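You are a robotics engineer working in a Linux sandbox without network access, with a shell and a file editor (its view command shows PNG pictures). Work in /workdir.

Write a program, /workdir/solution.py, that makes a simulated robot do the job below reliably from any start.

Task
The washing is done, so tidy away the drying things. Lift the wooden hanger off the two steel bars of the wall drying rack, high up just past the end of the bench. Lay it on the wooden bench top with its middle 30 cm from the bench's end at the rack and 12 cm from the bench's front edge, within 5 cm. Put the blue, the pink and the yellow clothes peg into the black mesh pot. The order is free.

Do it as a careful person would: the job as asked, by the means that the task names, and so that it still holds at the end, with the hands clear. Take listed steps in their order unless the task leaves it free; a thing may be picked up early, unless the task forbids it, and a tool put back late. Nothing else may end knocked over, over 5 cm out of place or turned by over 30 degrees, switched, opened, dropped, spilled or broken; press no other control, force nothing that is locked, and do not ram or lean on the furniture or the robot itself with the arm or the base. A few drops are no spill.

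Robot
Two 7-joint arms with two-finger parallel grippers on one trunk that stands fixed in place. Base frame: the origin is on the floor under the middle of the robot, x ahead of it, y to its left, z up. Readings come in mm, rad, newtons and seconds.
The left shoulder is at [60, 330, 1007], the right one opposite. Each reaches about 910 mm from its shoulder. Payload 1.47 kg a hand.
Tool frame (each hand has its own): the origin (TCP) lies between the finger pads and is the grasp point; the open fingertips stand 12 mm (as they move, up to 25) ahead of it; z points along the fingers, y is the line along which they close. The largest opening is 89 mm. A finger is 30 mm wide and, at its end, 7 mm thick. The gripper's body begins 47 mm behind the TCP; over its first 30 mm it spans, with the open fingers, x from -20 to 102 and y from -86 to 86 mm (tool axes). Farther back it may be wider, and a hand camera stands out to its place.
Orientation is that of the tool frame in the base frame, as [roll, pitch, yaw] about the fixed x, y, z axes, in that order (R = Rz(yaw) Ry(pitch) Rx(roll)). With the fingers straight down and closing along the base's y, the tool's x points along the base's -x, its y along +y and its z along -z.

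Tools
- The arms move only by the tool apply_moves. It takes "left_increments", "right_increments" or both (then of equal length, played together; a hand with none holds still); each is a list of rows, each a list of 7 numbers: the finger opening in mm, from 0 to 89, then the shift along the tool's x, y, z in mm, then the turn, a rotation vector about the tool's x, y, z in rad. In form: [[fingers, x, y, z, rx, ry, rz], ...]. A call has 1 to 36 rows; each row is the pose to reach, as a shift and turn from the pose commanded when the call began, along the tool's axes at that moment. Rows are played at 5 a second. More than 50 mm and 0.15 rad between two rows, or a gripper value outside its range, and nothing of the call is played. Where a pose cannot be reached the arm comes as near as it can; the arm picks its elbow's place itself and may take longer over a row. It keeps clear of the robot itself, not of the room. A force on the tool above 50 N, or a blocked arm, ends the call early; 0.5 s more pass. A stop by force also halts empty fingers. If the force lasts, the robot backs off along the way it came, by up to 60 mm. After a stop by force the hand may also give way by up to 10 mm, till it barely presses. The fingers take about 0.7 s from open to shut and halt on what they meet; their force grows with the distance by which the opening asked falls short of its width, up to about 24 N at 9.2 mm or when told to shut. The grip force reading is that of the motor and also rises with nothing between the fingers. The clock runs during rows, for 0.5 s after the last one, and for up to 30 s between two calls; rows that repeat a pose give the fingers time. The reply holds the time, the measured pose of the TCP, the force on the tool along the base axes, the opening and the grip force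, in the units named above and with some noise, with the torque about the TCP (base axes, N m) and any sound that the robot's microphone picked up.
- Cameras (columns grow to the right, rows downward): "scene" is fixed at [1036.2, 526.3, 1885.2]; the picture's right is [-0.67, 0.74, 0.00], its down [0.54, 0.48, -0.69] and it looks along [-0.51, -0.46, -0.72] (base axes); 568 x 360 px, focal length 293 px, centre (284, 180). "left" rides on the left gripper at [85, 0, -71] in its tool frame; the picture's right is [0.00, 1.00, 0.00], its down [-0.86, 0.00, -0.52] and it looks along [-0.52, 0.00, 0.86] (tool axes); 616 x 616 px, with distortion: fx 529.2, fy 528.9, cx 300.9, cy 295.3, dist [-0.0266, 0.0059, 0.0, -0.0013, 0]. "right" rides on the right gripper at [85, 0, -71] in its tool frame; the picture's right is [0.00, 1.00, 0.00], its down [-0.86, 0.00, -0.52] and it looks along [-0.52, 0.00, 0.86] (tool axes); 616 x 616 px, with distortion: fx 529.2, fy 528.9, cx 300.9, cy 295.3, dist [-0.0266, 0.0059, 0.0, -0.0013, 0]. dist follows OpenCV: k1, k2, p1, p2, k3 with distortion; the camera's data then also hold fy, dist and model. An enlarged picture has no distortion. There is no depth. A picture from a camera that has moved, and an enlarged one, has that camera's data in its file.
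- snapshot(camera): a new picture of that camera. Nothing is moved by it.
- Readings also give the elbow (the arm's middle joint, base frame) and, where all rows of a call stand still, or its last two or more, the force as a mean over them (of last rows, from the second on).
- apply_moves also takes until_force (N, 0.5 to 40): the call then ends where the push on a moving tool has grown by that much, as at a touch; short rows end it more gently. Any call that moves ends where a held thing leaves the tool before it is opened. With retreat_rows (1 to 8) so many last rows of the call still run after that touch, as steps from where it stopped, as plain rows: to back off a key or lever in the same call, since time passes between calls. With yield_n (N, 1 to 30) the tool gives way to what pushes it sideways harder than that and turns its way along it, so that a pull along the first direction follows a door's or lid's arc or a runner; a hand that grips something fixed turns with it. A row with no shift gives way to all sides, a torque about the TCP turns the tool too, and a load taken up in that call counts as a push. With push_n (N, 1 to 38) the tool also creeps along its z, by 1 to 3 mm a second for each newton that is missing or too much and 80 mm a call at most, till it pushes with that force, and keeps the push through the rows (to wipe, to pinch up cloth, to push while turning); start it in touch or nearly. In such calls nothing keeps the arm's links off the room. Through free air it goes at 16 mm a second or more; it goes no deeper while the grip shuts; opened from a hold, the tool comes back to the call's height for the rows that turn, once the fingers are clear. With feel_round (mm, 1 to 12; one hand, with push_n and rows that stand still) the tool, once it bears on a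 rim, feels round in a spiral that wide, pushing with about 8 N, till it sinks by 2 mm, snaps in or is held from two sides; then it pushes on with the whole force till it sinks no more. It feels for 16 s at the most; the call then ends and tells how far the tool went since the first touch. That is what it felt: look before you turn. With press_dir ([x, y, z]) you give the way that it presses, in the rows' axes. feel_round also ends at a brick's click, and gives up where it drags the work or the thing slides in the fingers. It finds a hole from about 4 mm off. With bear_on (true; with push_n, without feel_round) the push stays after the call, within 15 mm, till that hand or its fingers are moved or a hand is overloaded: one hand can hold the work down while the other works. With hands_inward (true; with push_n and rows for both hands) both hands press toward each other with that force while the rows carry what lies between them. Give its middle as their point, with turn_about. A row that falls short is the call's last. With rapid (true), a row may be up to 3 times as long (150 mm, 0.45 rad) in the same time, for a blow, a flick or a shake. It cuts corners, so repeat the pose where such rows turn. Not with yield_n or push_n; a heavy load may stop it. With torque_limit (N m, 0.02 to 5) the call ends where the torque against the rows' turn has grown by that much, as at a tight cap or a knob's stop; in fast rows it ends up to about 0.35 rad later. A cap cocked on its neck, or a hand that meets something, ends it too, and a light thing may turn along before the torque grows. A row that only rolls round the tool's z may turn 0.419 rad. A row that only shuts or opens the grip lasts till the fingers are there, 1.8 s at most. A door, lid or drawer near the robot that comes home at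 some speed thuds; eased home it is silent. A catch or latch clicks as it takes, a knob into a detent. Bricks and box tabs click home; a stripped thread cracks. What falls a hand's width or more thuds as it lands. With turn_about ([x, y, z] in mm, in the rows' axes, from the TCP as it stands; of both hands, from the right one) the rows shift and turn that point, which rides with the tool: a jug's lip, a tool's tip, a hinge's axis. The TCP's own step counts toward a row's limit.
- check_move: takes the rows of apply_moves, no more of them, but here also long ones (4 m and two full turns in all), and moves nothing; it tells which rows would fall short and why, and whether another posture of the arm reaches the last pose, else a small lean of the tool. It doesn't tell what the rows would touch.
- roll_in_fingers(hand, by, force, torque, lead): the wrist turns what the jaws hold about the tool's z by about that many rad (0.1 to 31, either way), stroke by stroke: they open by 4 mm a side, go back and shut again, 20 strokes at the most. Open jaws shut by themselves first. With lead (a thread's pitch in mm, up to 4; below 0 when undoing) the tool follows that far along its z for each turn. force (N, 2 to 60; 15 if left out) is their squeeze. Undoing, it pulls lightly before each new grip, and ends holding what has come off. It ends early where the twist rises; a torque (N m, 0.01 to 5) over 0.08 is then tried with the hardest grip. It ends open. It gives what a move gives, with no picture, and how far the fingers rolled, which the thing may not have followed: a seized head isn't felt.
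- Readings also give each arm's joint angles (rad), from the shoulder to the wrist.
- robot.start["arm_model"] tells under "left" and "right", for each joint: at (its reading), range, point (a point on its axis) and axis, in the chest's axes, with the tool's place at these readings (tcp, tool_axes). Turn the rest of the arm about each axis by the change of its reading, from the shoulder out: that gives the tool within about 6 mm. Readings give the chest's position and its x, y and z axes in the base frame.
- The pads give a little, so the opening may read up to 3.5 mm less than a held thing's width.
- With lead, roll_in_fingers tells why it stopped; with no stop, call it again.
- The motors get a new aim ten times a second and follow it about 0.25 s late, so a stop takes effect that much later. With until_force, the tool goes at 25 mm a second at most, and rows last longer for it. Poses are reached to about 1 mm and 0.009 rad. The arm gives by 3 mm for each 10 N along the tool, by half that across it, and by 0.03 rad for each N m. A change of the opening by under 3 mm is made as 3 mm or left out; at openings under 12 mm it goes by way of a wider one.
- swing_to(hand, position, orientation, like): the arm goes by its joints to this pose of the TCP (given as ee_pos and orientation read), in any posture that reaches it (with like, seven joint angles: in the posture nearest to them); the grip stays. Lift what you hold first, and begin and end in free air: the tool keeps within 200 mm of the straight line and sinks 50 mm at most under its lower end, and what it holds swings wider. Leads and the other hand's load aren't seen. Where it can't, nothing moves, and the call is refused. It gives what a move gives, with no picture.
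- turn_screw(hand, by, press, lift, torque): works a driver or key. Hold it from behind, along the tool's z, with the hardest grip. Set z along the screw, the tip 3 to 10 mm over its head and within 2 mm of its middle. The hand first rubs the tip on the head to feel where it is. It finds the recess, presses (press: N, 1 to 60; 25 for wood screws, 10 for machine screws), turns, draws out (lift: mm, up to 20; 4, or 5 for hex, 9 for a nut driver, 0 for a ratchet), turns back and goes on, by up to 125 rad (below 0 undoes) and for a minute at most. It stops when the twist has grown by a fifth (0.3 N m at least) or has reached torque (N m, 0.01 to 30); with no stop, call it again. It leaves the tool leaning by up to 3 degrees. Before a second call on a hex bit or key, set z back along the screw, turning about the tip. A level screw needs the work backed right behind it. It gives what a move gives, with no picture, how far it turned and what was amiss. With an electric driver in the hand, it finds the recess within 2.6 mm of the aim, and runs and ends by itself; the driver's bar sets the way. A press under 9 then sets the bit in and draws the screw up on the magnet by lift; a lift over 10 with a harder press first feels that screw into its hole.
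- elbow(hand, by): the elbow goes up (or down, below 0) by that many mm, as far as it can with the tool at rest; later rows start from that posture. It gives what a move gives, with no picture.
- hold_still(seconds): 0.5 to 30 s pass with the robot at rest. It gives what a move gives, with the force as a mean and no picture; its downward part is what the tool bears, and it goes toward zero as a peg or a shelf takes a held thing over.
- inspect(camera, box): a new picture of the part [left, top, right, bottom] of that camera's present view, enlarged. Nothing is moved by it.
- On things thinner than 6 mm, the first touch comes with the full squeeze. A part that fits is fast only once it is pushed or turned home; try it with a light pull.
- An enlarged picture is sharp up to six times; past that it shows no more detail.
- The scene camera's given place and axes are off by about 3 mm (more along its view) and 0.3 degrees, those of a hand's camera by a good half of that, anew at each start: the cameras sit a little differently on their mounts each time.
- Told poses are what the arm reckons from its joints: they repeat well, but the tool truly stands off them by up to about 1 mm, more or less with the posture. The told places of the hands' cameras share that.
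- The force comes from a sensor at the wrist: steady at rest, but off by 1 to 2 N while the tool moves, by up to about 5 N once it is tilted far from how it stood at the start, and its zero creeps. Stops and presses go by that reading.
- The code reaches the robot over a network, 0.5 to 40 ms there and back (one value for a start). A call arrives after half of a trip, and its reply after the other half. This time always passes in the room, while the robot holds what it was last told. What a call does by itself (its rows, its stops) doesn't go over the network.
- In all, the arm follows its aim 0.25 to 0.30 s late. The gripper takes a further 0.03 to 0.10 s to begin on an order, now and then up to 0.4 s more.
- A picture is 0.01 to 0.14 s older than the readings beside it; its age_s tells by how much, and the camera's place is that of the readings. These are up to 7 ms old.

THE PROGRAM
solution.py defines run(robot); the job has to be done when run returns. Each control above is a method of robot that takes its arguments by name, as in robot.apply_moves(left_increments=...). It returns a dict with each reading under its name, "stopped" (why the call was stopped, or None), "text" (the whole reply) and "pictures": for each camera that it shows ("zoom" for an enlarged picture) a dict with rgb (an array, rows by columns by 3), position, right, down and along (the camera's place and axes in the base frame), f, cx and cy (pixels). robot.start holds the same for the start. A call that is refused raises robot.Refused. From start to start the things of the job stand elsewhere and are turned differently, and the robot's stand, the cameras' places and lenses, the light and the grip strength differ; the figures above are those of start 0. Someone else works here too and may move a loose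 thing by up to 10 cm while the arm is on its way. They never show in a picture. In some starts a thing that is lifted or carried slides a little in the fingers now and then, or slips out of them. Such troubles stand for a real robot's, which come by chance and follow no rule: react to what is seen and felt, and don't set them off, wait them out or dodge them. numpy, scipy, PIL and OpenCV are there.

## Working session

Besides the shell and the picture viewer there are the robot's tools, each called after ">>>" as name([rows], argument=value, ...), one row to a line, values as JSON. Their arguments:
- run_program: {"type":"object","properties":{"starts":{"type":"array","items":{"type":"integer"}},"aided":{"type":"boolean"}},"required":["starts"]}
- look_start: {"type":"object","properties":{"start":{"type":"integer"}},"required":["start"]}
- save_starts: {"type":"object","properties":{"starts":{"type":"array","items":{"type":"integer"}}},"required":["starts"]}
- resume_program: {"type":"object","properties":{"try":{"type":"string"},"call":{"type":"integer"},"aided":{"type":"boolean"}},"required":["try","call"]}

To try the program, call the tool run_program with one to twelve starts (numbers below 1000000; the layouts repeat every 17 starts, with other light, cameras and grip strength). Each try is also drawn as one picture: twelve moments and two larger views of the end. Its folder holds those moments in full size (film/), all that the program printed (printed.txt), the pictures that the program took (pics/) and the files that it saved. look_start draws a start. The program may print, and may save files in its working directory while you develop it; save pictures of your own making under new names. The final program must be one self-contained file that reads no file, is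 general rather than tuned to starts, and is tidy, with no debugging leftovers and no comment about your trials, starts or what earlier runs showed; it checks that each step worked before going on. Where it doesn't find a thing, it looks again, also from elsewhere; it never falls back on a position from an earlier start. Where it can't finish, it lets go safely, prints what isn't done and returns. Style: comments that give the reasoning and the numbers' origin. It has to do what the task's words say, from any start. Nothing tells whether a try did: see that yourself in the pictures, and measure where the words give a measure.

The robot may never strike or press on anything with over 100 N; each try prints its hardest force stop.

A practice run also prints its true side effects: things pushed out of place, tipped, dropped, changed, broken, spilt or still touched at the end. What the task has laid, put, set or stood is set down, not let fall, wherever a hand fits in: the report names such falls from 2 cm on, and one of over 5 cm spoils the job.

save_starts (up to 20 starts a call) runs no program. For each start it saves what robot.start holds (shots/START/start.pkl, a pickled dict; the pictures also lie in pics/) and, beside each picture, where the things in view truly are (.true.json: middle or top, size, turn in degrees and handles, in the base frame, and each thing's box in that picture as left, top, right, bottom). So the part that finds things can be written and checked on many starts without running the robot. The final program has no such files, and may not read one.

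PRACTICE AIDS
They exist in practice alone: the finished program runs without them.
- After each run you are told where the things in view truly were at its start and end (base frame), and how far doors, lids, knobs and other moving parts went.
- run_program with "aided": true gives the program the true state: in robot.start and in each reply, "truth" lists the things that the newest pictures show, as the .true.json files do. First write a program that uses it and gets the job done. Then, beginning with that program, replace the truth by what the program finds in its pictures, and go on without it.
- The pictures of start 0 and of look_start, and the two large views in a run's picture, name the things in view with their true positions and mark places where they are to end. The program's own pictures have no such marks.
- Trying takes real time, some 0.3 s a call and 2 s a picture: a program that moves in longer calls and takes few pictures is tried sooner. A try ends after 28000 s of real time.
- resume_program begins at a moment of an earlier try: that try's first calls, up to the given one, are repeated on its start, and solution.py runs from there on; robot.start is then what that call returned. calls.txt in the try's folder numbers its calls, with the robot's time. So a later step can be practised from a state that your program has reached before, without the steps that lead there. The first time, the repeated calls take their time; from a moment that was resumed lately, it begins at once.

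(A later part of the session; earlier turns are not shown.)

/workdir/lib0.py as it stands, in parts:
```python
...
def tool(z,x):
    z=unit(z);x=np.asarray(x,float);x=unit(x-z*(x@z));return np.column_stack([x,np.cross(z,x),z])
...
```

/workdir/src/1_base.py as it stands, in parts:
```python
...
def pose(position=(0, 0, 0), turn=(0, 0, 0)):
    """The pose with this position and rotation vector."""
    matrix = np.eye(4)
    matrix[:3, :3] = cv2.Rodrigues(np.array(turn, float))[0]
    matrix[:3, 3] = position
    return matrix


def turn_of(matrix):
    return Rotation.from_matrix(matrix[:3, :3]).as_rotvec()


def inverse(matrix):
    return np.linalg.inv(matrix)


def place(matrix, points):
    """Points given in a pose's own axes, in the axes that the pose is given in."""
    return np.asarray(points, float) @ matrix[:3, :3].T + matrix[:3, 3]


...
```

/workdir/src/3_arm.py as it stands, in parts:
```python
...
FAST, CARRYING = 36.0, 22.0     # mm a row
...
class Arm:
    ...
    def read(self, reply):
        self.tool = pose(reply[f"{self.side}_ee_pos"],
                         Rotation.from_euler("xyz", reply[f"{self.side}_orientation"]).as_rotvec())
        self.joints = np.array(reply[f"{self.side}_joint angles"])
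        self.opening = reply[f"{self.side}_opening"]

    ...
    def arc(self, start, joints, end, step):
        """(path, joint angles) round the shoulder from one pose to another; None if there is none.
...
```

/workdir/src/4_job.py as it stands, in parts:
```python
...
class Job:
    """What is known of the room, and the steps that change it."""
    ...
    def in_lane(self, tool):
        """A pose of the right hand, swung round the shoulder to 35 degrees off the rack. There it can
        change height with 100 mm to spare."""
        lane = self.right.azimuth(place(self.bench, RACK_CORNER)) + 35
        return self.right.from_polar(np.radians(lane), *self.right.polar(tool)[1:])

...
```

>>> run_program(starts=[7000,7001,7002,7003,7004,7005,7006,7007,7008,7009,7010,7011])

```text
start 7000: the program ran to its end; ended at 200 s after 99 calls; force stops 0; side effects: none; picture: runs/025_start7000/film.png
truly, at the start (base frame, mm): clothes peg middle [445.0, 49.0, 855.0], turned -87.0 degrees; pen pot middle [684.0, 337.0, 899.0], turned 58.0 degrees; clothes peg middle [542.0, 35.0, 855.0], turned -8.0 degrees; clothes peg middle [657.0, 189.0, 855.0], turned -4.0 degrees; wooden hanger middle [361.0, -381.0, 1444.0], turned -45.0 degrees; folding bench right end top [541.0, 95.0, 850.0], turned -135.0 degrees; press heat dial middle [602.0, -274.0, 920.0], turned to 0.0 degrees (shut 0.0, open 210.0); press plug middle [786.0, -546.0, 1000.0], turned -135.0 degrees; press cord middle [759.0, -516.0, 883.0]
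truly, at the end (base frame, mm): clothes peg middle [685.0, 340.0, 859.0], turned -9.0 degrees; pen pot middle [684.0, 337.0, 899.0], turned 58.0 degrees; clothes peg middle [681.0, 326.0, 870.0], turned 7.0 degrees; clothes peg middle [682.0, 347.0, 876.0], turned -7.0 degrees; wooden hanger middle [537.0, 85.0, 856.0], turned 45.0 degrees; folding bench right end top [541.0, 95.0, 850.0], turned -135.0 degrees; press heat dial middle [602.0, -274.0, 920.0], turned to 0.0 degrees (shut 0.0, open 210.0); press plug middle [786.0, -546.0, 1000.0], turned -135.0 degrees
truly, parts that move: press heat dial turns from 0 (shut) to 210 (open) degrees: 0 at the start, 0 to 0 on the way, 0 at the end; press head turns from 0 (shut) to 62 (open) degrees: 61.9 at the start, 61.9 to 61.9 on the way, 61.9 at the end; brushes drawer slides from 0 (shut) to 336 (open) mm: 0 at the start, 0 to 0 on the way, 0 at the end
Done: the pegs are in the pot, and the hanger lies 6 mm from its goal.

start 7001: the program ran to its end; ended at 197 s after 99 calls; force stops 0; side effects: none; picture: runs/025_start7001/film.png
truly, at the start (base frame, mm): clothes peg middle [459.0, 81.0, 855.0], turned -43.0 degrees; pen pot middle [697.0, 307.0, 899.0], turned -43.0 degrees; clothes peg middle [480.0, 169.0, 855.0], turned 27.0 degrees; clothes peg middle [701.0, 135.0, 855.0], turned 92.0 degrees; wooden hanger middle [361.0, -381.0, 1444.0], turned -45.0 degrees; folding bench right end top [541.0, 95.0, 850.0], turned -135.0 degrees; press heat dial middle [602.0, -274.0, 920.0], turned to 0.0 degrees (shut 0.0, open 210.0); press cord middle [759.0, -516.0, 883.0]
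truly, at the end (base frame, mm): clothes peg middle [696.0, 309.0, 859.0], turned -2.0 degrees; pen pot middle [697.0, 307.0, 899.0], turned -43.0 degrees; clothes peg middle [694.0, 301.0, 870.0], turned 10.0 degrees; clothes peg middle [705.0, 315.0, 886.0], turned 134.0 degrees; wooden hanger middle [533.0, 87.0, 856.0], turned 46.0 degrees; folding bench right end top [541.0, 95.0, 850.0], turned -135.0 degrees
truly, parts that move: press heat dial turns from 0 (shut) to 210 (open) degrees: 0 at the start, 0 to 0 on the way, 0 at the end; brushes drawer slides from 0 (shut) to 336 (open) mm: 0 at the start, 0 to 0 on the way, 0 at the end
Done: the pegs are in the pot, and the hanger lies 6 mm from its goal.

start 7002: the program ran to its end; ended at 198 s after 99 calls; force stops 0; side effects: none; picture: runs/025_start7002/film.png
truly, at the start (base frame, mm): clothes peg middle [500.0, 40.0, 855.0], turned 78.0 degrees; pen pot middle [704.0, 288.0, 899.0], turned -149.0 degrees; clothes peg middle [683.0, 106.0, 855.0], turned 108.0 degrees; clothes peg middle [351.0, 43.0, 855.0], turned -59.0 degrees; wooden hanger middle [397.0, -345.0, 1444.0], turned -45.0 degrees; folding bench right end top [576.0, 131.0, 850.0], turned -135.0 degrees; press heat dial middle [638.0, -239.0, 920.0], turned to 0.0 degrees (shut 0.0, open 210.0); press plug middle [822.0, -511.0, 1000.0], turned -135.0 degrees; press cord middle [795.0, -481.0, 883.0]
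truly, at the end (base frame, mm): clothes peg middle [702.0, 294.0, 859.0], turned -154.0 degrees; pen pot middle [704.0, 288.0, 899.0], turned -149.0 degrees; clothes peg middle [707.0, 299.0, 875.0], turned -173.0 degrees; clothes peg middle [703.0, 278.0, 869.0], turned 11.0 degrees; wooden hanger middle [574.0, 124.0, 856.0], turned 46.0 degrees; folding bench right end top [576.0, 131.0, 850.0], turned -135.0 degrees; press heat dial middle [638.0, -239.0, 920.0], turned to 0.0 degrees (shut 0.0, open 210.0); press plug middle [822.0, -511.0, 1000.0], turned -135.0 degrees; press cord middle [795.0, -481.0, 883.0]
truly, parts that move: press heat dial turns from 0 (shut) to 210 (open) degrees: 0 at the start, 0 to 0 on the way, 0 at the end; press head turns from 0 (shut) to 62 (open) degrees: 61.9 at the start, 61.9 to 61.9 on the way, 61.9 at the end; brushes drawer slides from 0 (shut) to 336 (open) mm: 0 at the start, 0 to 0 on the way, 0 at the end
Done: the pegs are in the pot, and the hanger lies 6 mm from its goal.

start 7003: the program ran to its end; ended at 195 s after 99 calls; force stops 0; side effects: none; picture: runs/025_start7003/film.png
truly, at the start (base frame, mm): clothes peg middle [553.0, 156.0, 855.0], turned -56.0 degrees; pen pot middle [727.0, 314.0, 899.0], turned -164.0 degrees; clothes peg middle [576.0, -81.0, 855.0], turned 129.0 degrees; clothes peg middle [490.0, -50.0, 855.0], turned 143.0 degrees; wooden hanger middle [397.0, -416.0, 1444.0], turned -45.0 degrees; folding bench right end top [576.0, 60.0, 850.0], turned -135.0 degrees; press heat dial middle [638.0, -310.0, 920.0], turned to 0.0 degrees (shut 0.0, open 210.0); press head middle [902.0, -237.0, 1138.0], turned to 61.9 degrees (shut 0.0, open 62.0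); linen press middle [877.0, -212.0, 915.0], turned -135.0 degrees
truly, at the end (base frame, mm): clothes peg middle [725.0, 309.0, 859.0], turned 4.0 degrees; pen pot middle [727.0, 314.0, 899.0], turned -164.0 degrees; clothes peg middle [731.0, 312.0, 870.0], turned 162.0 degrees; clothes peg middle [728.0, 321.0, 881.0], turned -163.0 degrees; wooden hanger middle [571.0, 57.0, 856.0], turned 45.0 degrees; folding bench right end top [576.0, 60.0, 850.0], turned -135.0 degrees; press heat dial middle [638.0, -310.0, 920.0], turned to 0.0 degrees (shut 0.0, open 210.0)
truly, parts that move: press heat dial turns from 0 (shut) to 210 (open) degrees: 0 at the start, 0 to 0 on the way, 0 at the end; press head turns from 0 (shut) to 62 (open) degrees: 61.9 at the start, 61.9 to 61.9 on the way, 61.9 at the end; brushes drawer slides from 0 (shut) to 336 (open) mm: 0 at the start, 0 to 0 on the way, 0 at the end; softener drawer slides from 0 (shut) to 336 (open) mm: 0 at the start, 0 to 0 on the way, 0 at the end
Done: the pegs are in the pot, and the hanger lies 7 mm from its goal.

start 7004: the program ran to its end; ended at 195 s after 100 calls; force stops 0; side effects: none; picture: runs/025_start7004/film.png
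truly, at the start (base frame, mm): clothes peg middle [563.0, 161.0, 855.0], turned -148.0 degrees; pen pot middle [663.0, 332.0, 899.0], turned 151.0 degrees; clothes peg middle [593.0, 233.0, 855.0], turned -39.0 degrees; clothes peg middle [540.0, 65.0, 855.0], turned -41.0 degrees; wooden hanger middle [397.0, -345.0, 1444.0], turned -45.0 degrees; folding bench right end top [576.0, 131.0, 850.0], turned -135.0 degrees; press heat dial middle [638.0, -239.0, 920.0], turned to 0.0 degrees (shut 0.0, open 210.0); press plug middle [822.0, -511.0, 1000.0], turned -135.0 degrees; press cord middle [795.0, -481.0, 883.0]
truly, at the end (base frame, mm): clothes peg middle [664.0, 321.0, 859.0], turned 170.0 degrees; pen pot middle [663.0, 332.0, 899.0], turned 151.0 degrees; clothes peg middle [663.0, 341.0, 879.0], turned -16.0 degrees; clothes peg middle [661.0, 336.0, 870.0], turned 38.0 degrees; wooden hanger middle [572.0, 123.0, 856.0], turned 46.0 degrees; folding bench right end top [576.0, 131.0, 850.0], turned -135.0 degrees; press heat dial middle [638.0, -239.0, 920.0], turned to 0.0 degrees (shut 0.0, open 210.0); press plug middle [822.0, -511.0, 1000.0], turned -135.0 degrees; press cord middle [795.0, -481.0, 883.0]
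truly, parts that move: press heat dial turns from 0 (shut) to 210 (open) degrees: 0 at the start, 0 to 0 on the way, 0 at the end; press head turns from 0 (shut) to 62 (open) degrees: 61.9 at the start, 61.9 to 61.9 on the way, 61.9 at the end; brushes drawer slides from 0 (shut) to 336 (open) mm: 0 at the start, 0 to 0 on the way, 0 at the end
Done: the pegs are in the pot, and the hanger lies 6 mm from its goal.

start 7005: the program ran to its end; ended at 199 s after 98 calls; force stops 0; side effects: none; picture: runs/025_start7005/film.png
truly, at the start (base frame, mm): clothes peg middle [580.0, 216.0, 855.0], turned -151.0 degrees; pen pot middle [729.0, 325.0, 899.0], turned 146.0 degrees; clothes peg middle [555.0, 128.0, 855.0], turned 33.0 degrees; clothes peg middle [559.0, 33.0, 855.0], turned -106.0 degrees; wooden hanger middle [432.0, -310.0, 1444.0], turned -45.0 degrees; folding bench right end top [612.0, 166.0, 850.0], turned -135.0 degrees; press heat dial middle [673.0, -204.0, 920.0], turned to 0.0 degrees (shut 0.0, open 210.0)
truly, at the end (base frame, mm): clothes peg middle [728.0, 315.0, 878.0], turned 155.0 degrees; pen pot middle [729.0, 325.0, 899.0], turned 146.0 degrees; clothes peg middle [726.0, 322.0, 859.0], turned 36.0 degrees; clothes peg middle [732.0, 334.0, 870.0], turned -33.0 degrees; wooden hanger middle [608.0, 159.0, 856.0], turned 46.0 degrees; folding bench right end top [612.0, 166.0, 850.0], turned -135.0 degrees
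truly, parts that move: press heat dial turns from 0 (shut) to 210 (open) degrees: 0 at the start, 0 to 0 on the way, 0 at the end; brushes drawer slides from 0 (shut) to 336 (open) mm: 0 at the start, 0 to 0 on the way, 0 at the end; softener drawer slides from 0 (shut) to 336 (open) mm: 0 at the start, 0 to 0 on the way, 0 at the end; press head turns from 0 (shut) to 62 (open) degrees: 61.9 at the start, 61.9 to 61.9 on the way, 61.9 at the end
Done: the pegs are in the pot, and the hanger lies 6 mm from its goal.

start 7006: the program ran to its end; ended at 198 s after 98 calls; force stops 0; side effects: none; picture: runs/025_start7006/film.png
truly, at the start (base frame, mm): clothes peg middle [454.0, 76.0, 855.0], turned 37.0 degrees; pen pot middle [703.0, 291.0, 899.0], turned 161.0 degrees; clothes peg middle [523.0, -21.0, 855.0], turned -152.0 degrees; clothes peg middle [733.0, 151.0, 855.0], turned -4.0 degrees; wooden hanger middle [397.0, -345.0, 1444.0], turned -45.0 degrees; folding bench right end top [576.0, 131.0, 850.0], turned -135.0 degrees; press heat dial middle [638.0, -239.0, 920.0], turned to 0.0 degrees (shut 0.0, open 210.0); press cord middle [795.0, -481.0, 883.0]
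truly, at the end (base frame, mm): clothes peg middle [703.0, 289.0, 859.0], turned -29.0 degrees; pen pot middle [703.0, 291.0, 899.0], turned 161.0 degrees; clothes peg middle [700.0, 301.0, 870.0], turned -146.0 degrees; clothes peg middle [703.0, 286.0, 881.0], turned -16.0 degrees; wooden hanger middle [567.0, 118.0, 856.0], turned 46.0 degrees; folding bench right end top [576.0, 131.0, 850.0], turned -135.0 degrees
truly, parts that move: press heat dial turns from 0 (shut) to 210 (open) degrees: 0 at the start, 0 to 0 on the way, 0 at the end; brushes drawer slides from 0 (shut) to 336 (open) mm: 0 at the start, 0 to 0 on the way, 0 at the end; softener drawer slides from 0 (shut) to 336 (open) mm: 0 at the start, 0 to 0 on the way, 0 at the end; press head turns from 0 (shut) to 62 (open) degrees: 61.9 at the start, 61.9 to 61.9 on the way, 61.9 at the end
Done: the pegs are in the pot, and the hanger lies 9 mm from its goal.

start 7007: the program ran to its end; ended at 454 s after 230 calls; force stops 1, the hardest at 50 N; side effects: spare hanger tipped; spare hanger on the floor; spare hanger was dropped, not set down; picture: runs/025_start7007/film.png
truly, at the start (base frame, mm): clothes peg middle [613.0, 29.0, 855.0], turned 111.0 degrees; pen pot middle [781.0, 207.0, 899.0], turned -172.0 degrees; clothes peg middle [556.0, 200.0, 855.0], turned -45.0 degrees; clothes peg middle [511.0, -56.0, 855.0], turned -31.0 degrees; wooden hanger middle [397.0, -345.0, 1444.0], turned -45.0 degrees; folding bench right end top [576.0, 131.0, 850.0], turned -135.0 degrees; press heat dial middle [638.0, -239.0, 920.0], turned to 0.0 degrees (shut 0.0, open 210.0); press plug middle [822.0, -511.0, 1000.0], turned -135.0 degrees; press cord middle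 [795.0, -481.0, 883.0]
truly, at the end (base frame, mm): pen pot middle [782.0, 207.0, 899.0], turned -173.0 degrees; clothes peg middle [783.0, 217.0, 872.0], turned -26.0 degrees; clothes peg middle [778.0, 195.0, 874.0], turned -16.0 degrees; wooden hanger middle [-114.0, -260.0, 31.0], turned 2.0 degrees; folding bench right end top [576.0, 131.0, 850.0], turned -135.0 degrees; press heat dial middle [638.0, -239.0, 920.0], turned to 0.0 degrees (shut 0.0, open 210.0); press plug middle [822.0, -511.0, 1000.0], turned -135.0 degrees
truly, parts that move: press heat dial turns from 0 (shut) to 210 (open) degrees: 0 at the start, 0 to 0 on the way, 0 at the end; press head turns from 0 (shut) to 62 (open) degrees: 61.9 at the start, 61.9 to 61.9 on the way, 61.9 at the end
The hanger: it slipped out of the fingers.
The hanger: it is not on the rack.
The hanger: it is not on the rack.
The hanger: it is not on the rack.
The hanger: the right arm was stopped: stopped (right hand): the force on the tool passed its limit at 50 N (the readings are from after the stop); the commanded pose is now the measured one.
The hanger: it is not on the rack.
Not done: the hanger does not lie at its place.

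start 7008: the program ran to its end; ended at 201 s after 98 calls; force stops 0; side effects: none; picture: runs/025_start7008/film.png
truly, at the start (base frame, mm): clothes peg middle [663.0, 318.0, 855.0], turned 68.0 degrees; pen pot middle [735.0, 219.0, 899.0], turned 160.0 degrees; clothes peg middle [540.0, 169.0, 855.0], turned 81.0 degrees; clothes peg middle [596.0, 141.0, 855.0], turned 50.0 degrees; wooden hanger middle [397.0, -345.0, 1444.0], turned -45.0 degrees; folding bench right end top [576.0, 131.0, 850.0], turned -135.0 degrees; press heat dial middle [638.0, -239.0, 920.0], turned to 0.0 degrees (shut 0.0, open 210.0); press plug middle [822.0, -511.0, 1000.0], turned -135.0 degrees; press cord middle [795.0, -481.0, 883.0]
truly, at the end (base frame, mm): clothes peg middle [731.0, 208.0, 879.0], turned -7.0 degrees; pen pot middle [735.0, 219.0, 899.0], turned 160.0 degrees; clothes peg middle [740.0, 219.0, 859.0], turned 163.0 degrees; clothes peg middle [733.0, 225.0, 870.0], turned -167.0 degrees; wooden hanger middle [581.0, 124.0, 856.0], turned 24.0 degrees; folding bench right end top [576.0, 131.0, 850.0], turned -135.0 degrees; press heat dial middle [638.0, -239.0, 920.0], turned to 0.0 degrees (shut 0.0, open 210.0); press plug middle [822.0, -511.0, 1000.0], turned -135.0 degrees
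truly, parts that move: press heat dial turns from 0 (shut) to 210 (open) degrees: 0 at the start, 0 to 0 on the way, 0 at the end; press head turns from 0 (shut) to 62 (open) degrees: 61.9 at the start, 61.9 to 61.9 on the way, 61.9 at the end; brushes drawer slides from 0 (shut) to 336 (open) mm: 0 at the start, 0 to 0 on the way, 0 at the end
Done: the pegs are in the pot, and the hanger lies 11 mm from its goal.

start 7009: the program ran to its end; ended at 203 s after 99 calls; force stops 0; side effects: none; picture: runs/025_start7009/film.png
truly, at the start (base frame, mm): clothes peg middle [587.0, 74.0, 855.0], turned -26.0 degrees; pen pot middle [744.0, 392.0, 899.0], turned 0.0 degrees; clothes peg middle [791.0, 230.0, 855.0], turned -78.0 degrees; clothes peg middle [404.0, 89.0, 855.0], turned -139.0 degrees; wooden hanger middle [432.0, -310.0, 1444.0], turned -45.0 degrees; folding bench right end top [612.0, 166.0, 850.0], turned -135.0 degrees; press heat dial middle [673.0, -204.0, 920.0], turned to 0.0 degrees (shut 0.0, open 210.0)
truly, at the end (base frame, mm): clothes peg middle [747.0, 389.0, 859.0], turned 36.0 degrees; pen pot middle [744.0, 392.0, 899.0], turned 0.0 degrees; clothes peg middle [746.0, 381.0, 875.0], turned 10.0 degrees; clothes peg middle [744.0, 403.0, 870.0], turned -166.0 degrees; wooden hanger middle [603.0, 162.0, 856.0], turned 46.0 degrees; folding bench right end top [612.0, 166.0, 850.0], turned -135.0 degrees; press heat dial middle [673.0, -204.0, 920.0], turned to 0.0 degrees (shut 0.0, open 210.0); press plug middle [857.0, -475.0, 1000.0], turned -135.0 degrees
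truly, parts that move: press heat dial turns from 0 (shut) to 210 (open) degrees: 0 at the start, 0 to 0 on the way, 0 at the end; press head turns from 0 (shut) to 62 (open) degrees: 61.9 at the start, 61.9 to 61.9 on the way, 61.9 at the end; softener drawer slides from 0 (shut) to 336 (open) mm: 0 at the start, 0 to 0 on the way, 0 at the end; brushes drawer slides from 0 (shut) to 336 (open) mm: 0 at the start, 0 to 0 on the way, 0 at the end
Done: the pegs are in the pot, and the hanger lies 6 mm from its goal.

start 7010: the program ran to its end; ended at 338 s after 176 calls; force stops 0; side effects: none; picture: runs/025_start7010/film.png
truly, at the start (base frame, mm): clothes peg middle [675.0, 145.0, 855.0], turned 177.0 degrees; pen pot middle [739.0, 244.0, 899.0], turned -8.0 degrees; clothes peg middle [564.0, 183.0, 855.0], turned 67.0 degrees; clothes peg middle [423.0, 1.0, 855.0], turned -137.0 degrees; wooden hanger middle [361.0, -381.0, 1444.0], turned -45.0 degrees; folding bench right end top [541.0, 95.0, 850.0], turned -135.0 degrees; press heat dial middle [602.0, -274.0, 920.0], turned to 0.0 degrees (shut 0.0, open 210.0); press plug middle [786.0, -546.0, 1000.0], turned -135.0 degrees; press cord middle [759.0, -516.0, 883.0]
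truly, at the end (base frame, mm): clothes peg middle [742.0, 244.0, 870.0], turned 172.0 degrees; pen pot middle [739.0, 244.0, 899.0], turned -8.0 degrees; clothes peg middle [758.0, 245.0, 906.0], turned -3.0 degrees; clothes peg middle [743.0, 241.0, 859.0], turned 169.0 degrees; wooden hanger middle [537.0, 86.0, 856.0], turned 47.0 degrees; folding bench right end top [541.0, 95.0, 850.0], turned -135.0 degrees; press heat dial middle [602.0, -274.0, 920.0], turned to 0.0 degrees (shut 0.0, open 210.0); press plug middle [786.0, -546.0, 1000.0], turned -135.0 degrees
truly, parts that move: press heat dial turns from 0 (shut) to 210 (open) degrees: 0 at the start, 0 to 0 on the way, 0 at the end; press head turns from 0 (shut) to 62 (open) degrees: 61.9 at the start, 61.9 to 61.9 on the way, 61.9 at the end; brushes drawer slides from 0 (shut) to 336 (open) mm: 0 at the start, 0 to 0 on the way, 0 at the end
The hanger: it slipped out of the fingers.
The pink peg: no grip on it is within reach and clear of the other things.
The pink peg: no grip on it is within reach and clear of the other things.
The pink peg: no grip on it is within reach and clear of the other things.
The pink peg: no grip on it is within reach and clear of the other things.
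The pink peg: no grip on it is within reach and clear of the other things.
Not done: the pink peg is not in the pot.

start 7011: the program ran to its end; ended at 202 s after 101 calls; force stops 0; side effects: none; picture: runs/025_start7011/film.png
truly, at the start (base frame, mm): clothes peg middle [570.0, 24.0, 855.0], turned -53.0 degrees; pen pot middle [754.0, 197.0, 899.0], turned -88.0 degrees; clothes peg middle [605.0, 260.0, 855.0], turned 78.0 degrees; clothes peg middle [407.0, 36.0, 855.0], turned 94.0 degrees; wooden hanger middle [361.0, -381.0, 1444.0], turned -45.0 degrees; folding bench right end top [541.0, 95.0, 850.0], turned -135.0 degrees; press heat dial middle [602.0, -274.0, 920.0], turned to 0.0 degrees (shut 0.0, open 210.0); press plug middle [786.0, -546.0, 1000.0], turned -135.0 degrees; press cord middle [759.0, -516.0, 883.0]
truly, at the end (base frame, mm): clothes peg middle [751.0, 191.0, 859.0], turned -1.0 degrees; pen pot middle [754.0, 197.0, 899.0], turned -88.0 degrees; clothes peg middle [756.0, 196.0, 881.0], turned -6.0 degrees; clothes peg middle [757.0, 199.0, 870.0], turned 156.0 degrees; wooden hanger middle [537.0, 94.0, 856.0], turned 31.0 degrees; folding bench right end top [541.0, 95.0, 850.0], turned -135.0 degrees; press heat dial middle [602.0, -274.0, 920.0], turned to 0.0 degrees (shut 0.0, open 210.0); press plug middle [786.0, -546.0, 1000.0], turned -135.0 degrees; press cord middle [759.0, -516.0, 883.0]
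truly, parts that move: press heat dial turns from 0 (shut) to 210 (open) degrees: 0 at the start, 0 to 0 on the way, 0 at the end; press head turns from 0 (shut) to 62 (open) degrees: 61.9 at the start, 61.9 to 61.9 on the way, 61.9 at the end; brushes drawer slides from 0 (shut) to 336 (open) mm: 0 at the start, 0 to 0 on the way, 0 at the end
Done: the pegs are in the pot, and the hanger lies 9 mm from its goal.
```

```bash
cd /workdir; sed -n 76,100p runs/025_start7007/calls.txt; ls runs/025_start7007/film runs/025_start7007/pics | tr '\n' ' '; echo; sed -n 76,100p runs/025_start7010/calls.txt;  ls runs/025_start7010/film runs/025_start7010/pics | grep png | tr '\n' ' '
```

```text
76 148.1 s snapshot
77 149.8 s apply_moves
78 151.8 s apply_moves
79 153.8 s apply_moves
80 156.0 s apply_moves
81 156.0 s snapshot
82 159.7 s apply_moves
83 165.2 s apply_moves
84 166.9 s apply_moves
85 172.2 s apply_moves
86 172.3 s snapshot
87 174.3 s apply_moves
88 174.4 s snapshot
89 176.4 s apply_moves
90 176.4 s snapshot
91 178.4 s apply_moves
92 178.5 s snapshot
93 186.4 s apply_moves
94 189.8 s apply_moves
95 192.0 s swing_to
96 194.8 s apply_moves
97 194.8 s snapshot
98 196.6 s apply_moves
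99 196.6 s snapshot
100 198.8 s apply_moves
runs/025_start7007/film: 00_0s.png 01_32s.png 02_49s.png 03_78s.png 04_106s.png 05_126s.png 06_165s.png 07_197s.png 08_248s.png 09_310s.png 10_370s.png 11_454s.png  runs/025_start7007/pics: 000_left.json 000_left.png 000_right.json 000_right.png 000_scene.json 000_scene.png 004_left.json 004_left.png 007_left.json 007_left.png 009_left.json 009_left.png 011_left.json 011_left.png 017_left.json 017_left.png 020_left.json 020_left.png 028_left.json 028_left.png 030_left.json 030_left.png 039_left.json 039_left.png 041_left.json 041_left.png 044_left.json 044_left.png 052_left.json 052_left.png 054_left.json 054_left.png 063_left.json 063_left.png 065_left.json 065_left.png 068_left.json 068_left.png 075_left.json 075_left.png 078_left.json 078_left.png 087_left.json 087_left.png 094_right.json 094_right.png 096_right.json 096_right.png 102_right.json 102_right.png 108_left.json 108_left.png 111_left.json 111_left.png 113_left.json 113_left.png 115_left.json 115_left.png 121_right.json 121_right.png 124_right.json 124_right.png 126_right.json 126_right.png 131_left.json 131_left.png 133_left.json 133_left.png 135_left.json 135_left.png 138_left.json 138_left.png 140_left.json 140_left.png 142_left.json 142_left.png 144_left.json 144_left.png 147_left.json 147_left.png 149_left.json 149_left.png 155_right.json 155_right.png 157_right.json 157_right.png 159_right.json 159_right.png 164_left.json 164_left.png 166_left.json 166_left.png 168_left.json 168_left.png 171_left.json 171_left.png 173_left.json 173_left.png 175_left.json 175_left.png 177_left.json 177_left.png 179_left.json 179_left.png 182_left.json 182_left.png 188_right.json 188_right.png 190_right.json 190_right.png 192_right.json 192_right.png 197_left.json 197_left.png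 199_left.json 199_left.png 201_left.json 201_left.png 203_left.json 203_left.png 205_left.json 205_left.png 207_left.json 207_left.png 210_left.json 210_left.png 212_left.json 212_left.png 214_left.json 214_left.png 221_left.json 221_left.png 223_left.json 223_left.png 225_left.json 225_left.png 227_left.json 227_left.png 229_left.json 229_left.png 232_left.json 232_left.png 234_left.json 234_left.png 236_left.json 236_left.png 238_left.json 238_left.png 244_right.json 244_right.png 246_right.json 246_right.png 248_right.json 248_right.png 252_left.json 252_left.png 254_left.json 254_left.png 257_left.json 257_left.png 259_left.json 259_left.png 261_left.json 261_left.png 263_left.json 263_left.png 265_left.json 265_left.png 267_left.json 267_left.png 269_left.json 269_left.png 
76 152.9 s apply_moves
77 152.9 s snapshot
78 155.5 s apply_moves
79 155.5 s snapshot
80 157.3 s apply_moves
81 159.2 s apply_moves
82 160.9 s apply_moves
83 163.1 s apply_moves
84 163.1 s snapshot
85 165.6 s apply_moves
86 171.1 s apply_moves
87 174.0 s apply_moves
88 179.5 s apply_moves
89 180.2 s apply_moves
90 180.2 s snapshot
91 182.2 s apply_moves
92 182.2 s snapshot
93 184.2 s apply_moves
94 184.2 s snapshot
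95 186.2 s apply_moves
96 186.2 s snapshot
97 193.6 s apply_moves
98 193.6 s snapshot
99 195.6 s apply_moves
100 195.6 s snapshot
00_0s.png 01_22s.png 02_44s.png 03_73s.png 04_91s.png 05_114s.png 06_137s.png 07_161s.png 08_194s.png 09_248s.png 10_292s.png 11_338s.png 000_left.png 000_right.png 000_scene.png 004_left.png 007_left.png 009_left.png 011_left.png 017_left.png 020_left.png 028_left.png 030_left.png 039_left.png 041_left.png 044_left.png 051_left.png 054_left.png 063_left.png 065_left.png 069_left.png 072_left.png 079_left.png 081_left.png 091_left.png 098_right.png 100_right.png 106_right.png 114_left.png 116_left.png 118_left.png 120_left.png 123_left.png 125_left.png 127_left.png 129_left.png 132_left.png 134_left.png 136_left.png 138_left.png 141_left.png 143_left.png 145_left.png 147_left.png 150_left.png 152_left.png 154_left.png 156_left.png 159_left.png 161_left.png 163_left.png 165_left.png 171_right.png 173_right.png 183_right.png 189_right.png 192_right.png 193_right.png 204_left.png 206_left.png 208_left.png 210_left.png 
```

View /workdir/runs/025_start7007/film.png

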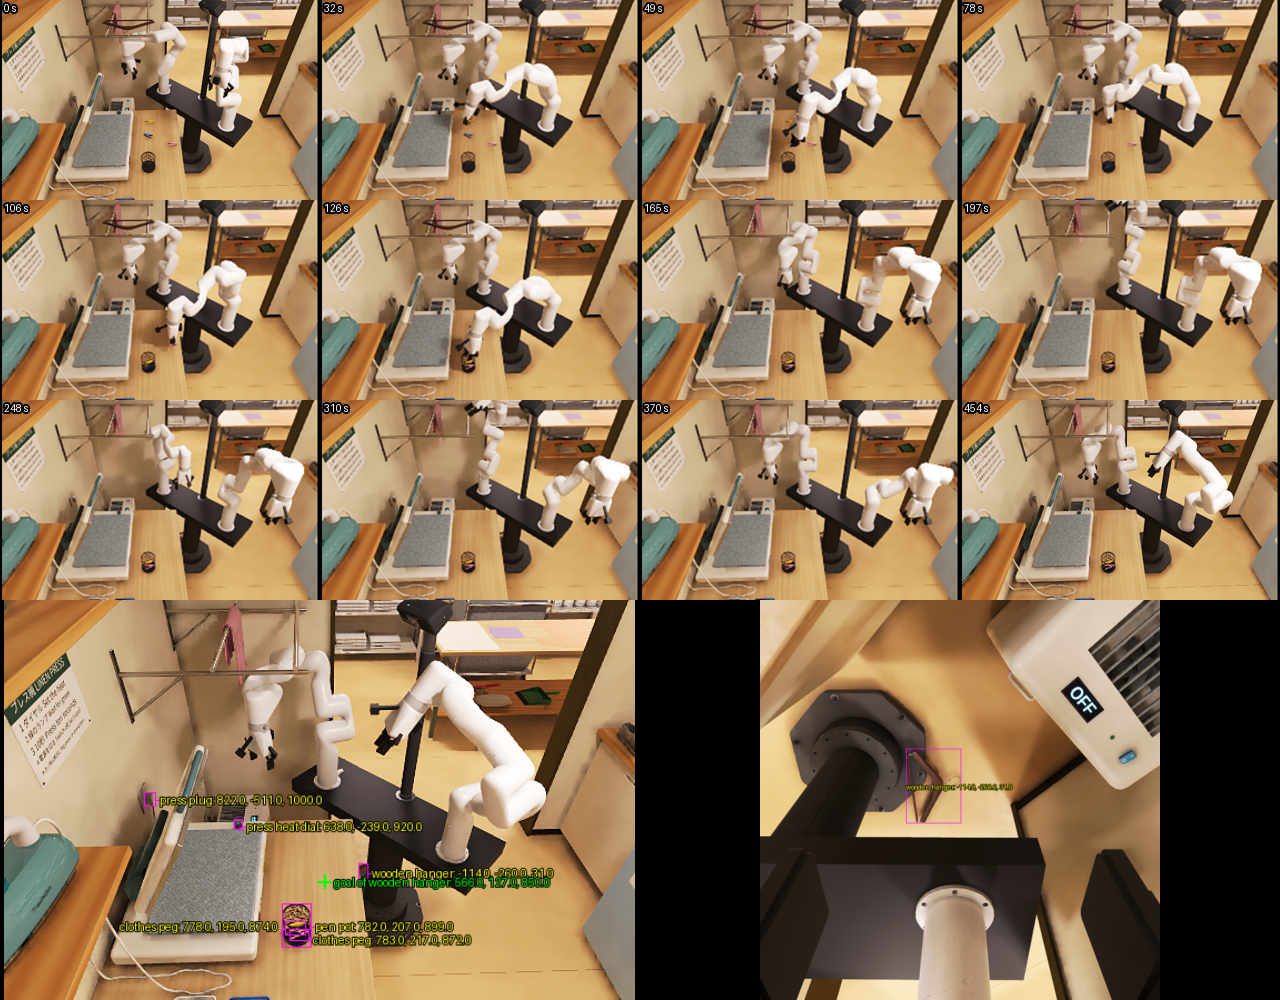

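View /workdir/runs/025_start7010/film.png

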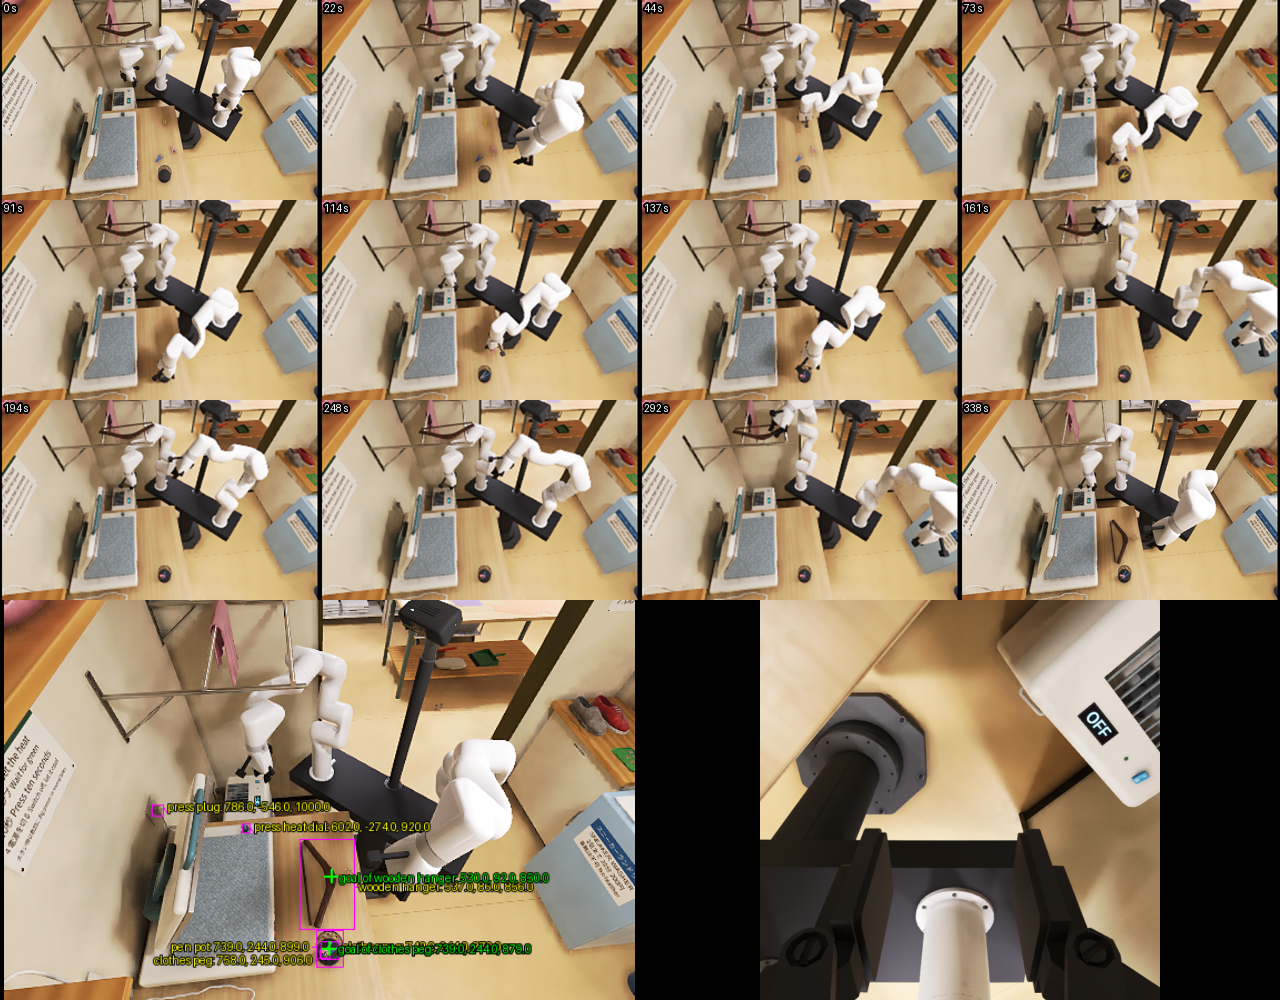

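```bash
cd /workdir && cp solution.py final_025.py && cat > exp6.py <<'E'


def run(robot):
    np.set_printoptions(precision=1,suppress=True,linewidth=200)
    job=Job(robot);arm=job.right;arm.asked=0.0
    job.bench=pose((272.5,-3.5,850),(0,0,-np.pi/4))
    def show(r,tag):
        s=robot.snapshot(camera='right')
        T=[t for t in s.get('truth',[]) if 'hanger' in t['name']]
        txt=''
        if T:
            t=T[0];txt=f"hanger {t['centre']} yaw{t.get('yaw')} tilt{t.get('tilt')} in tool {place(inverse(arm.tool),t['centre'])}"
        print(tag,r['time_s'],arm.tool[:3,3],'op',r['right_opening'],'gf',r['right_grip_force'],'F',r['right_force'],'M',r['right_moment'],txt,(r['stopped'] or '')[:50])
    show(robot.start,'start')
    path,_=arm.arc(arm.tool,arm.joints,job.in_lane(arm.tool),CARRYING)
    for i,p in enumerate(path[:12]):
        st=inverse(arm.tool)@p
        r=robot.apply_moves(right_increments=[np.r_[0,st[:3,3],turn_of(st)].tolist()]);arm.read(r);show(r,i)
        if r['stopped']: print(r['text']);break
E
cat src/1_base.py src/2_see.py src/3_arm.py src/4_job.py exp6.py > solution.py; python3 -c "import solution"
```

```text
(no output)
```

>>> resume_program(try="025_start7007", call=80, aided=true)

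```text
start 7007: the program ran to its end; ended at 162 s after 15 calls; force stops 0; side effects: none; picture: runs/026_start7007/film.png
truly, at the start (base frame, mm): clothes peg middle [613.0, 29.0, 855.0], turned 111.0 degrees; pen pot middle [781.0, 207.0, 899.0], turned -172.0 degrees; clothes peg middle [556.0, 200.0, 855.0], turned -45.0 degrees; clothes peg middle [511.0, -56.0, 855.0], turned -31.0 degrees; wooden hanger middle [397.0, -345.0, 1444.0], turned -45.0 degrees; folding bench right end top [576.0, 131.0, 850.0], turned -135.0 degrees; press heat dial middle [638.0, -239.0, 920.0], turned to 0.0 degrees (shut 0.0, open 210.0); press plug middle [822.0, -511.0, 1000.0], turned -135.0 degrees; press cord middle [795.0, -481.0, 883.0]
truly, at the end (base frame, mm): clothes peg middle [780.0, 208.0, 859.0], turned 176.0 degrees; pen pot middle [782.0, 207.0, 899.0], turned -173.0 degrees; clothes peg middle [783.0, 217.0, 872.0], turned -26.0 degrees; clothes peg middle [778.0, 195.0, 874.0], turned -16.0 degrees; wooden hanger middle [363.0, -191.0, 1451.0], turned -6.0 degrees; folding bench right end top [576.0, 131.0, 850.0], turned -135.0 degrees
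truly, parts that move: press heat dial turns from 0 (shut) to 210 (open) degrees: 0 at the start, 0 to 0 on the way, 0 at the end; brushes drawer slides from 0 (shut) to 336 (open) mm: 0 at the start, 0 to 0 on the way, 0 at the end; press head turns from 0 (shut) to 62 (open) degrees: 61.9 at the start, 61.9 to 61.9 on the way, 61.9 at the end; softener drawer slides from 0 (shut) to 336 (open) mm: 0 at the start, 0 to 0 on the way, 0 at the end
start 156.0 [ 331.1 -303.1 1500.8] op 29.7 gf 27.8 F [0.1, 0.2, -0.6] M [0.0, 0.05, -0.04] hanger [397.0, -343.0, 1483.0] yaw-45.0 tilt10 in tool [39.5 15.7 66.7] 
0 156.8 [ 327.9 -282.8 1500.9] op 29.7 gf 27.8 F [0.0, 0.3, -0.5] M [-0.01, 0.06, -0.04] hanger [396.0, -318.0, 1484.0] yaw-41.0 tilt10 in tool [39.3 16.  66. ] 
1 157.8 [ 323.1 -260.3 1501.2] op 29.7 gf 28.3 F [-0.1, 0.1, -0.2] M [0.0, 0.06, -0.04] hanger [394.0, -290.0, 1483.0] yaw-36.0 tilt9 in tool [39.1 16.5 66.6] 
2 158.7 [ 317.9 -240.2 1500.8] op 29.7 gf 27.8 F [0.2, 0.6, -0.5] M [-0.05, 0.08, -0.07] hanger [391.0, -264.0, 1483.0] yaw-31.0 tilt10 in tool [39.4 16.2 66.4] 
3 159.5 [ 309.6 -220.8 1500.1] op 29.7 gf 28.3 F [0.4, -0.1, -0.6] M [0.01, 0.1, 0.0] hanger [384.0, -239.0, 1482.0] yaw-27.0 tilt10 in tool [39.  16.4 66.4] 
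4 160.5 [ 299.4 -200.9 1501.3] op 29.7 gf 27.7 F [0.0, 0.2, -0.3] M [-0.01, 0.09, -0.02] hanger [375.0, -213.0, 1484.0] yaw-23.0 tilt9 in tool [39.  15.9 66.2] 
5 161.4 [ 288.4 -182.5 1501.8] op 29.2 gf 0.2 F [0.2, -0.3, 0.4] M [-0.01, 0.09, 0.01] hanger [364.0, -189.0, 1458.0] yaw-17.0 tilt13 in tool [20.4 13.4 84.2] 
6 162.2 [ 278.3 -165.8 1499.9] op 0.0 gf 22.3 F [0.3, 0.2, 0.3] M [-0.04, 0.07, -0.03] hanger [363.0, -191.0, 1451.0] yaw-6.0 tilt8 in tool [16.6 37.7 92.2] stopped in row 1 (right hand): the held thing left
time_s: 162.2
left_ee_pos: [307.9, 642.7, 1199.1]
left_orientation: [-3.14, 0.002, 0.902]
left_force: [0.1, -0.3, -0.1]
left_moment: [0.02, 0.0, 0.0]
left_opening: 32.4
left_grip_force: 0.2
left_joint angles: [-0.417, -0.19, -0.405, 1.55, -0.077, 1.766, 0.072]
left_elbow: [43.9, 346.0, 1304.1]
right_ee_pos: [278.3, -165.8, 1499.9]
right_orientation: [2.948, -0.76, 0.379]
right_force: [0.3, 0.2, 0.3]
right_moment: [-0.04, 0.07, -0.03]
right_opening: 0.0
right_grip_force: 22.3
right_joint angles: [0.147, -0.384, 0.431, 0.894, -0.202, 1.894, 0.173]
right_elbow: [-8.0, -317.9, 1296.1]
right joints allow a turn about the tool's z of: [3.316, -3.316]
chest position: [0.1, -0.2, 1007.1]
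chest axes: [[1.0, 0.0, -0.0001], [0.0, 1.0, 0.0001], [0.0001, -0.0001, 1.0]]
stopped in row 1 (right hand): the held thing left the tool; the commanded pose is now the measured one
```

```bash
cd /workdir
cat > exp6.py <<'E'


def run(robot):
    np.set_printoptions(precision=1,suppress=True,linewidth=200)
    job=Job(robot);arm=job.right;arm.asked=0.0
    print(robot.start['text'][-200:],arm.tool[:3,3],[ (t['centre'],t.get('yaw'),t.get('tilt')) for t in robot.start.get('truth',[]) if 'hanger' in t['name']])
    for i in range(3):
        s=robot.snapshot(camera='right');s2=robot.snapshot(camera='scene')
        print([ (t['centre'],t.get('yaw'),t.get('tilt')) for t in s.get('truth',[])+s2.get('truth',[]) if 'hanger' in t['name']])
        r=robot.hold_still(seconds=0.5);print(r['time_s'],r['text'][-100:].replace('\n',' '))
E
cat src/1_base.py src/2_see.py src/3_arm.py src/4_job.py exp6.py > solution.py; python3 -c "import solution"; grep -v snapshot runs/025_start7007/calls.txt | sed -n '120,165p' | tr '\n' ';'
```

```text
182 364.6 s swing_to;183 369.7 s apply_moves;184 374.9 s apply_moves;186 377.0 s apply_moves;188 379.1 s apply_moves;190 381.1 s apply_moves;192 387.4 s apply_moves;194 389.7 s apply_moves;196 392.2 s apply_moves;198 394.3 s apply_moves;200 396.9 s apply_moves;202 404.6 s apply_moves;203 408.0 s apply_moves;204 410.1 s swing_to;205 412.9 s apply_moves;207 414.7 s apply_moves;209 416.9 s apply_moves;211 424.0 s apply_moves;212 427.2 s apply_moves;213 432.4 s apply_moves;215 434.5 s apply_moves;217 436.6 s apply_moves;219 438.6 s apply_moves;221 444.4 s apply_moves;223 446.7 s apply_moves;225 449.1 s apply_moves;227 451.2 s apply_moves;229 453.9 s apply_moves;
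```

>>> resume_program(try="025_start7007", call=82, aided=true)

```text
start 7007: the program ran to its end; ended at 163 s after 9 calls; force stops 0; side effects: spare hanger tipped; spare hanger on the floor; spare hanger was dropped, not set down; picture: runs/027_start7007/film.png
truly, at the start (base frame, mm): clothes peg middle [613.0, 29.0, 855.0], turned 111.0 degrees; pen pot middle [781.0, 207.0, 899.0], turned -172.0 degrees; clothes peg middle [556.0, 200.0, 855.0], turned -45.0 degrees; clothes peg middle [511.0, -56.0, 855.0], turned -31.0 degrees; wooden hanger middle [397.0, -345.0, 1444.0], turned -45.0 degrees; folding bench right end top [576.0, 131.0, 850.0], turned -135.0 degrees; press heat dial middle [638.0, -239.0, 920.0], turned to 0.0 degrees (shut 0.0, open 210.0); press plug middle [822.0, -511.0, 1000.0], turned -135.0 degrees; press cord middle [795.0, -481.0, 883.0]
truly, at the end (base frame, mm): clothes peg middle [780.0, 208.0, 859.0], turned 176.0 degrees; pen pot middle [782.0, 207.0, 899.0], turned -173.0 degrees; clothes peg middle [783.0, 217.0, 872.0], turned -26.0 degrees; clothes peg middle [778.0, 195.0, 874.0], turned -16.0 degrees; folding bench right end top [576.0, 131.0, 850.0], turned -135.0 degrees
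truly, parts that move: press heat dial turns from 0 (shut) to 210 (open) degrees: 0 at the start, 0 to 0 on the way, 0 at the end
007.1]
chest axes: [[1.0, 0.0, 0.0], [0.0, 1.0, 0.0001], [0.0, -0.0001, 1.0]]
heard: thud, thud
stopped in row 10 (right hand): the held thing left the tool; the commanded pose is now the measured one [ 236.5 -122.6 1500.5] [([299.0, -265.0, 679.0], -152.0, 91)]
[([300.0, -282.0, 622.0], -168.0, 75), ([304.0, -307.0, 492.0], -169.0, 11)]
160.8 0.0, -0.1, 1007.1] chest axes: [[1.0, 0.0, 0.0], [0.0, 1.0, 0.0], [0.0, 0.0, 1.0]] heard: thud, thud
[([-104.0, -241.0, 52.0], -4.0, 149)]
161.9  chest position: [0.0, -0.1, 1007.1] chest axes: [[1.0, 0.0, 0.0], [0.0, 1.0, 0.0], [0.0, 0.0, 1.0]]
[]
163.0  chest position: [0.0, -0.1, 1007.1] chest axes: [[1.0, 0.0, 0.0], [0.0, 1.0, 0.0], [0.0, 0.0, 1.0]]
```

```bash
cd /workdir; sed -n '93,104p;120,131p;148,158p;176,186p' runs/025_start7007/calls.txt | tr '\n' ';'; ls runs/025_start7007; head -5 runs/025_start7007/calls.txt
cat > exp6.py <<'E'


def run(robot):
    print(robot.start['text'])
    robot.snapshot(camera='right');robot.snapshot(camera='scene')
E
cat src/1_base.py src/2_see.py src/3_arm.py src/4_job.py exp6.py > solution.py; python3 -c "import solution"
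```

```text
93 186.4 s apply_moves;94 189.8 s apply_moves;95 192.0 s swing_to;96 194.8 s apply_moves;97 194.8 s snapshot;98 196.6 s apply_moves;99 196.6 s snapshot;100 198.8 s apply_moves;101 198.8 s snapshot;102 205.8 s apply_moves;103 208.8 s apply_moves;104 214.0 s apply_moves;120 236.1 s apply_moves;121 236.1 s snapshot;122 244.3 s apply_moves;123 247.7 s apply_moves;124 249.9 s swing_to;125 252.7 s apply_moves;126 252.7 s snapshot;127 254.5 s apply_moves;128 254.6 s snapshot;129 256.7 s apply_moves;130 256.8 s snapshot;131 263.6 s apply_moves;148 291.2 s snapshot;149 293.9 s apply_moves;150 293.9 s snapshot;151 301.9 s apply_moves;152 305.3 s apply_moves;153 307.4 s swing_to;154 310.2 s apply_moves;155 310.2 s snapshot;156 312.0 s apply_moves;157 312.1 s snapshot;158 314.3 s apply_moves;176 349.3 s apply_moves;177 349.3 s snapshot;178 351.9 s apply_moves;179 352.0 s snapshot;180 359.7 s apply_moves;181 363.1 s apply_moves;182 364.6 s swing_to;183 369.7 s apply_moves;184 374.9 s apply_moves;185 375.0 s snapshot;186 377.0 s apply_moves;calls.txt
film
film.png
pics
printed.txt
solution.py
1 5.6 s apply_moves
2 9.8 s apply_moves
3 9.8 s snapshot
4 11.8 s apply_moves
5 11.8 s snapshot
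```

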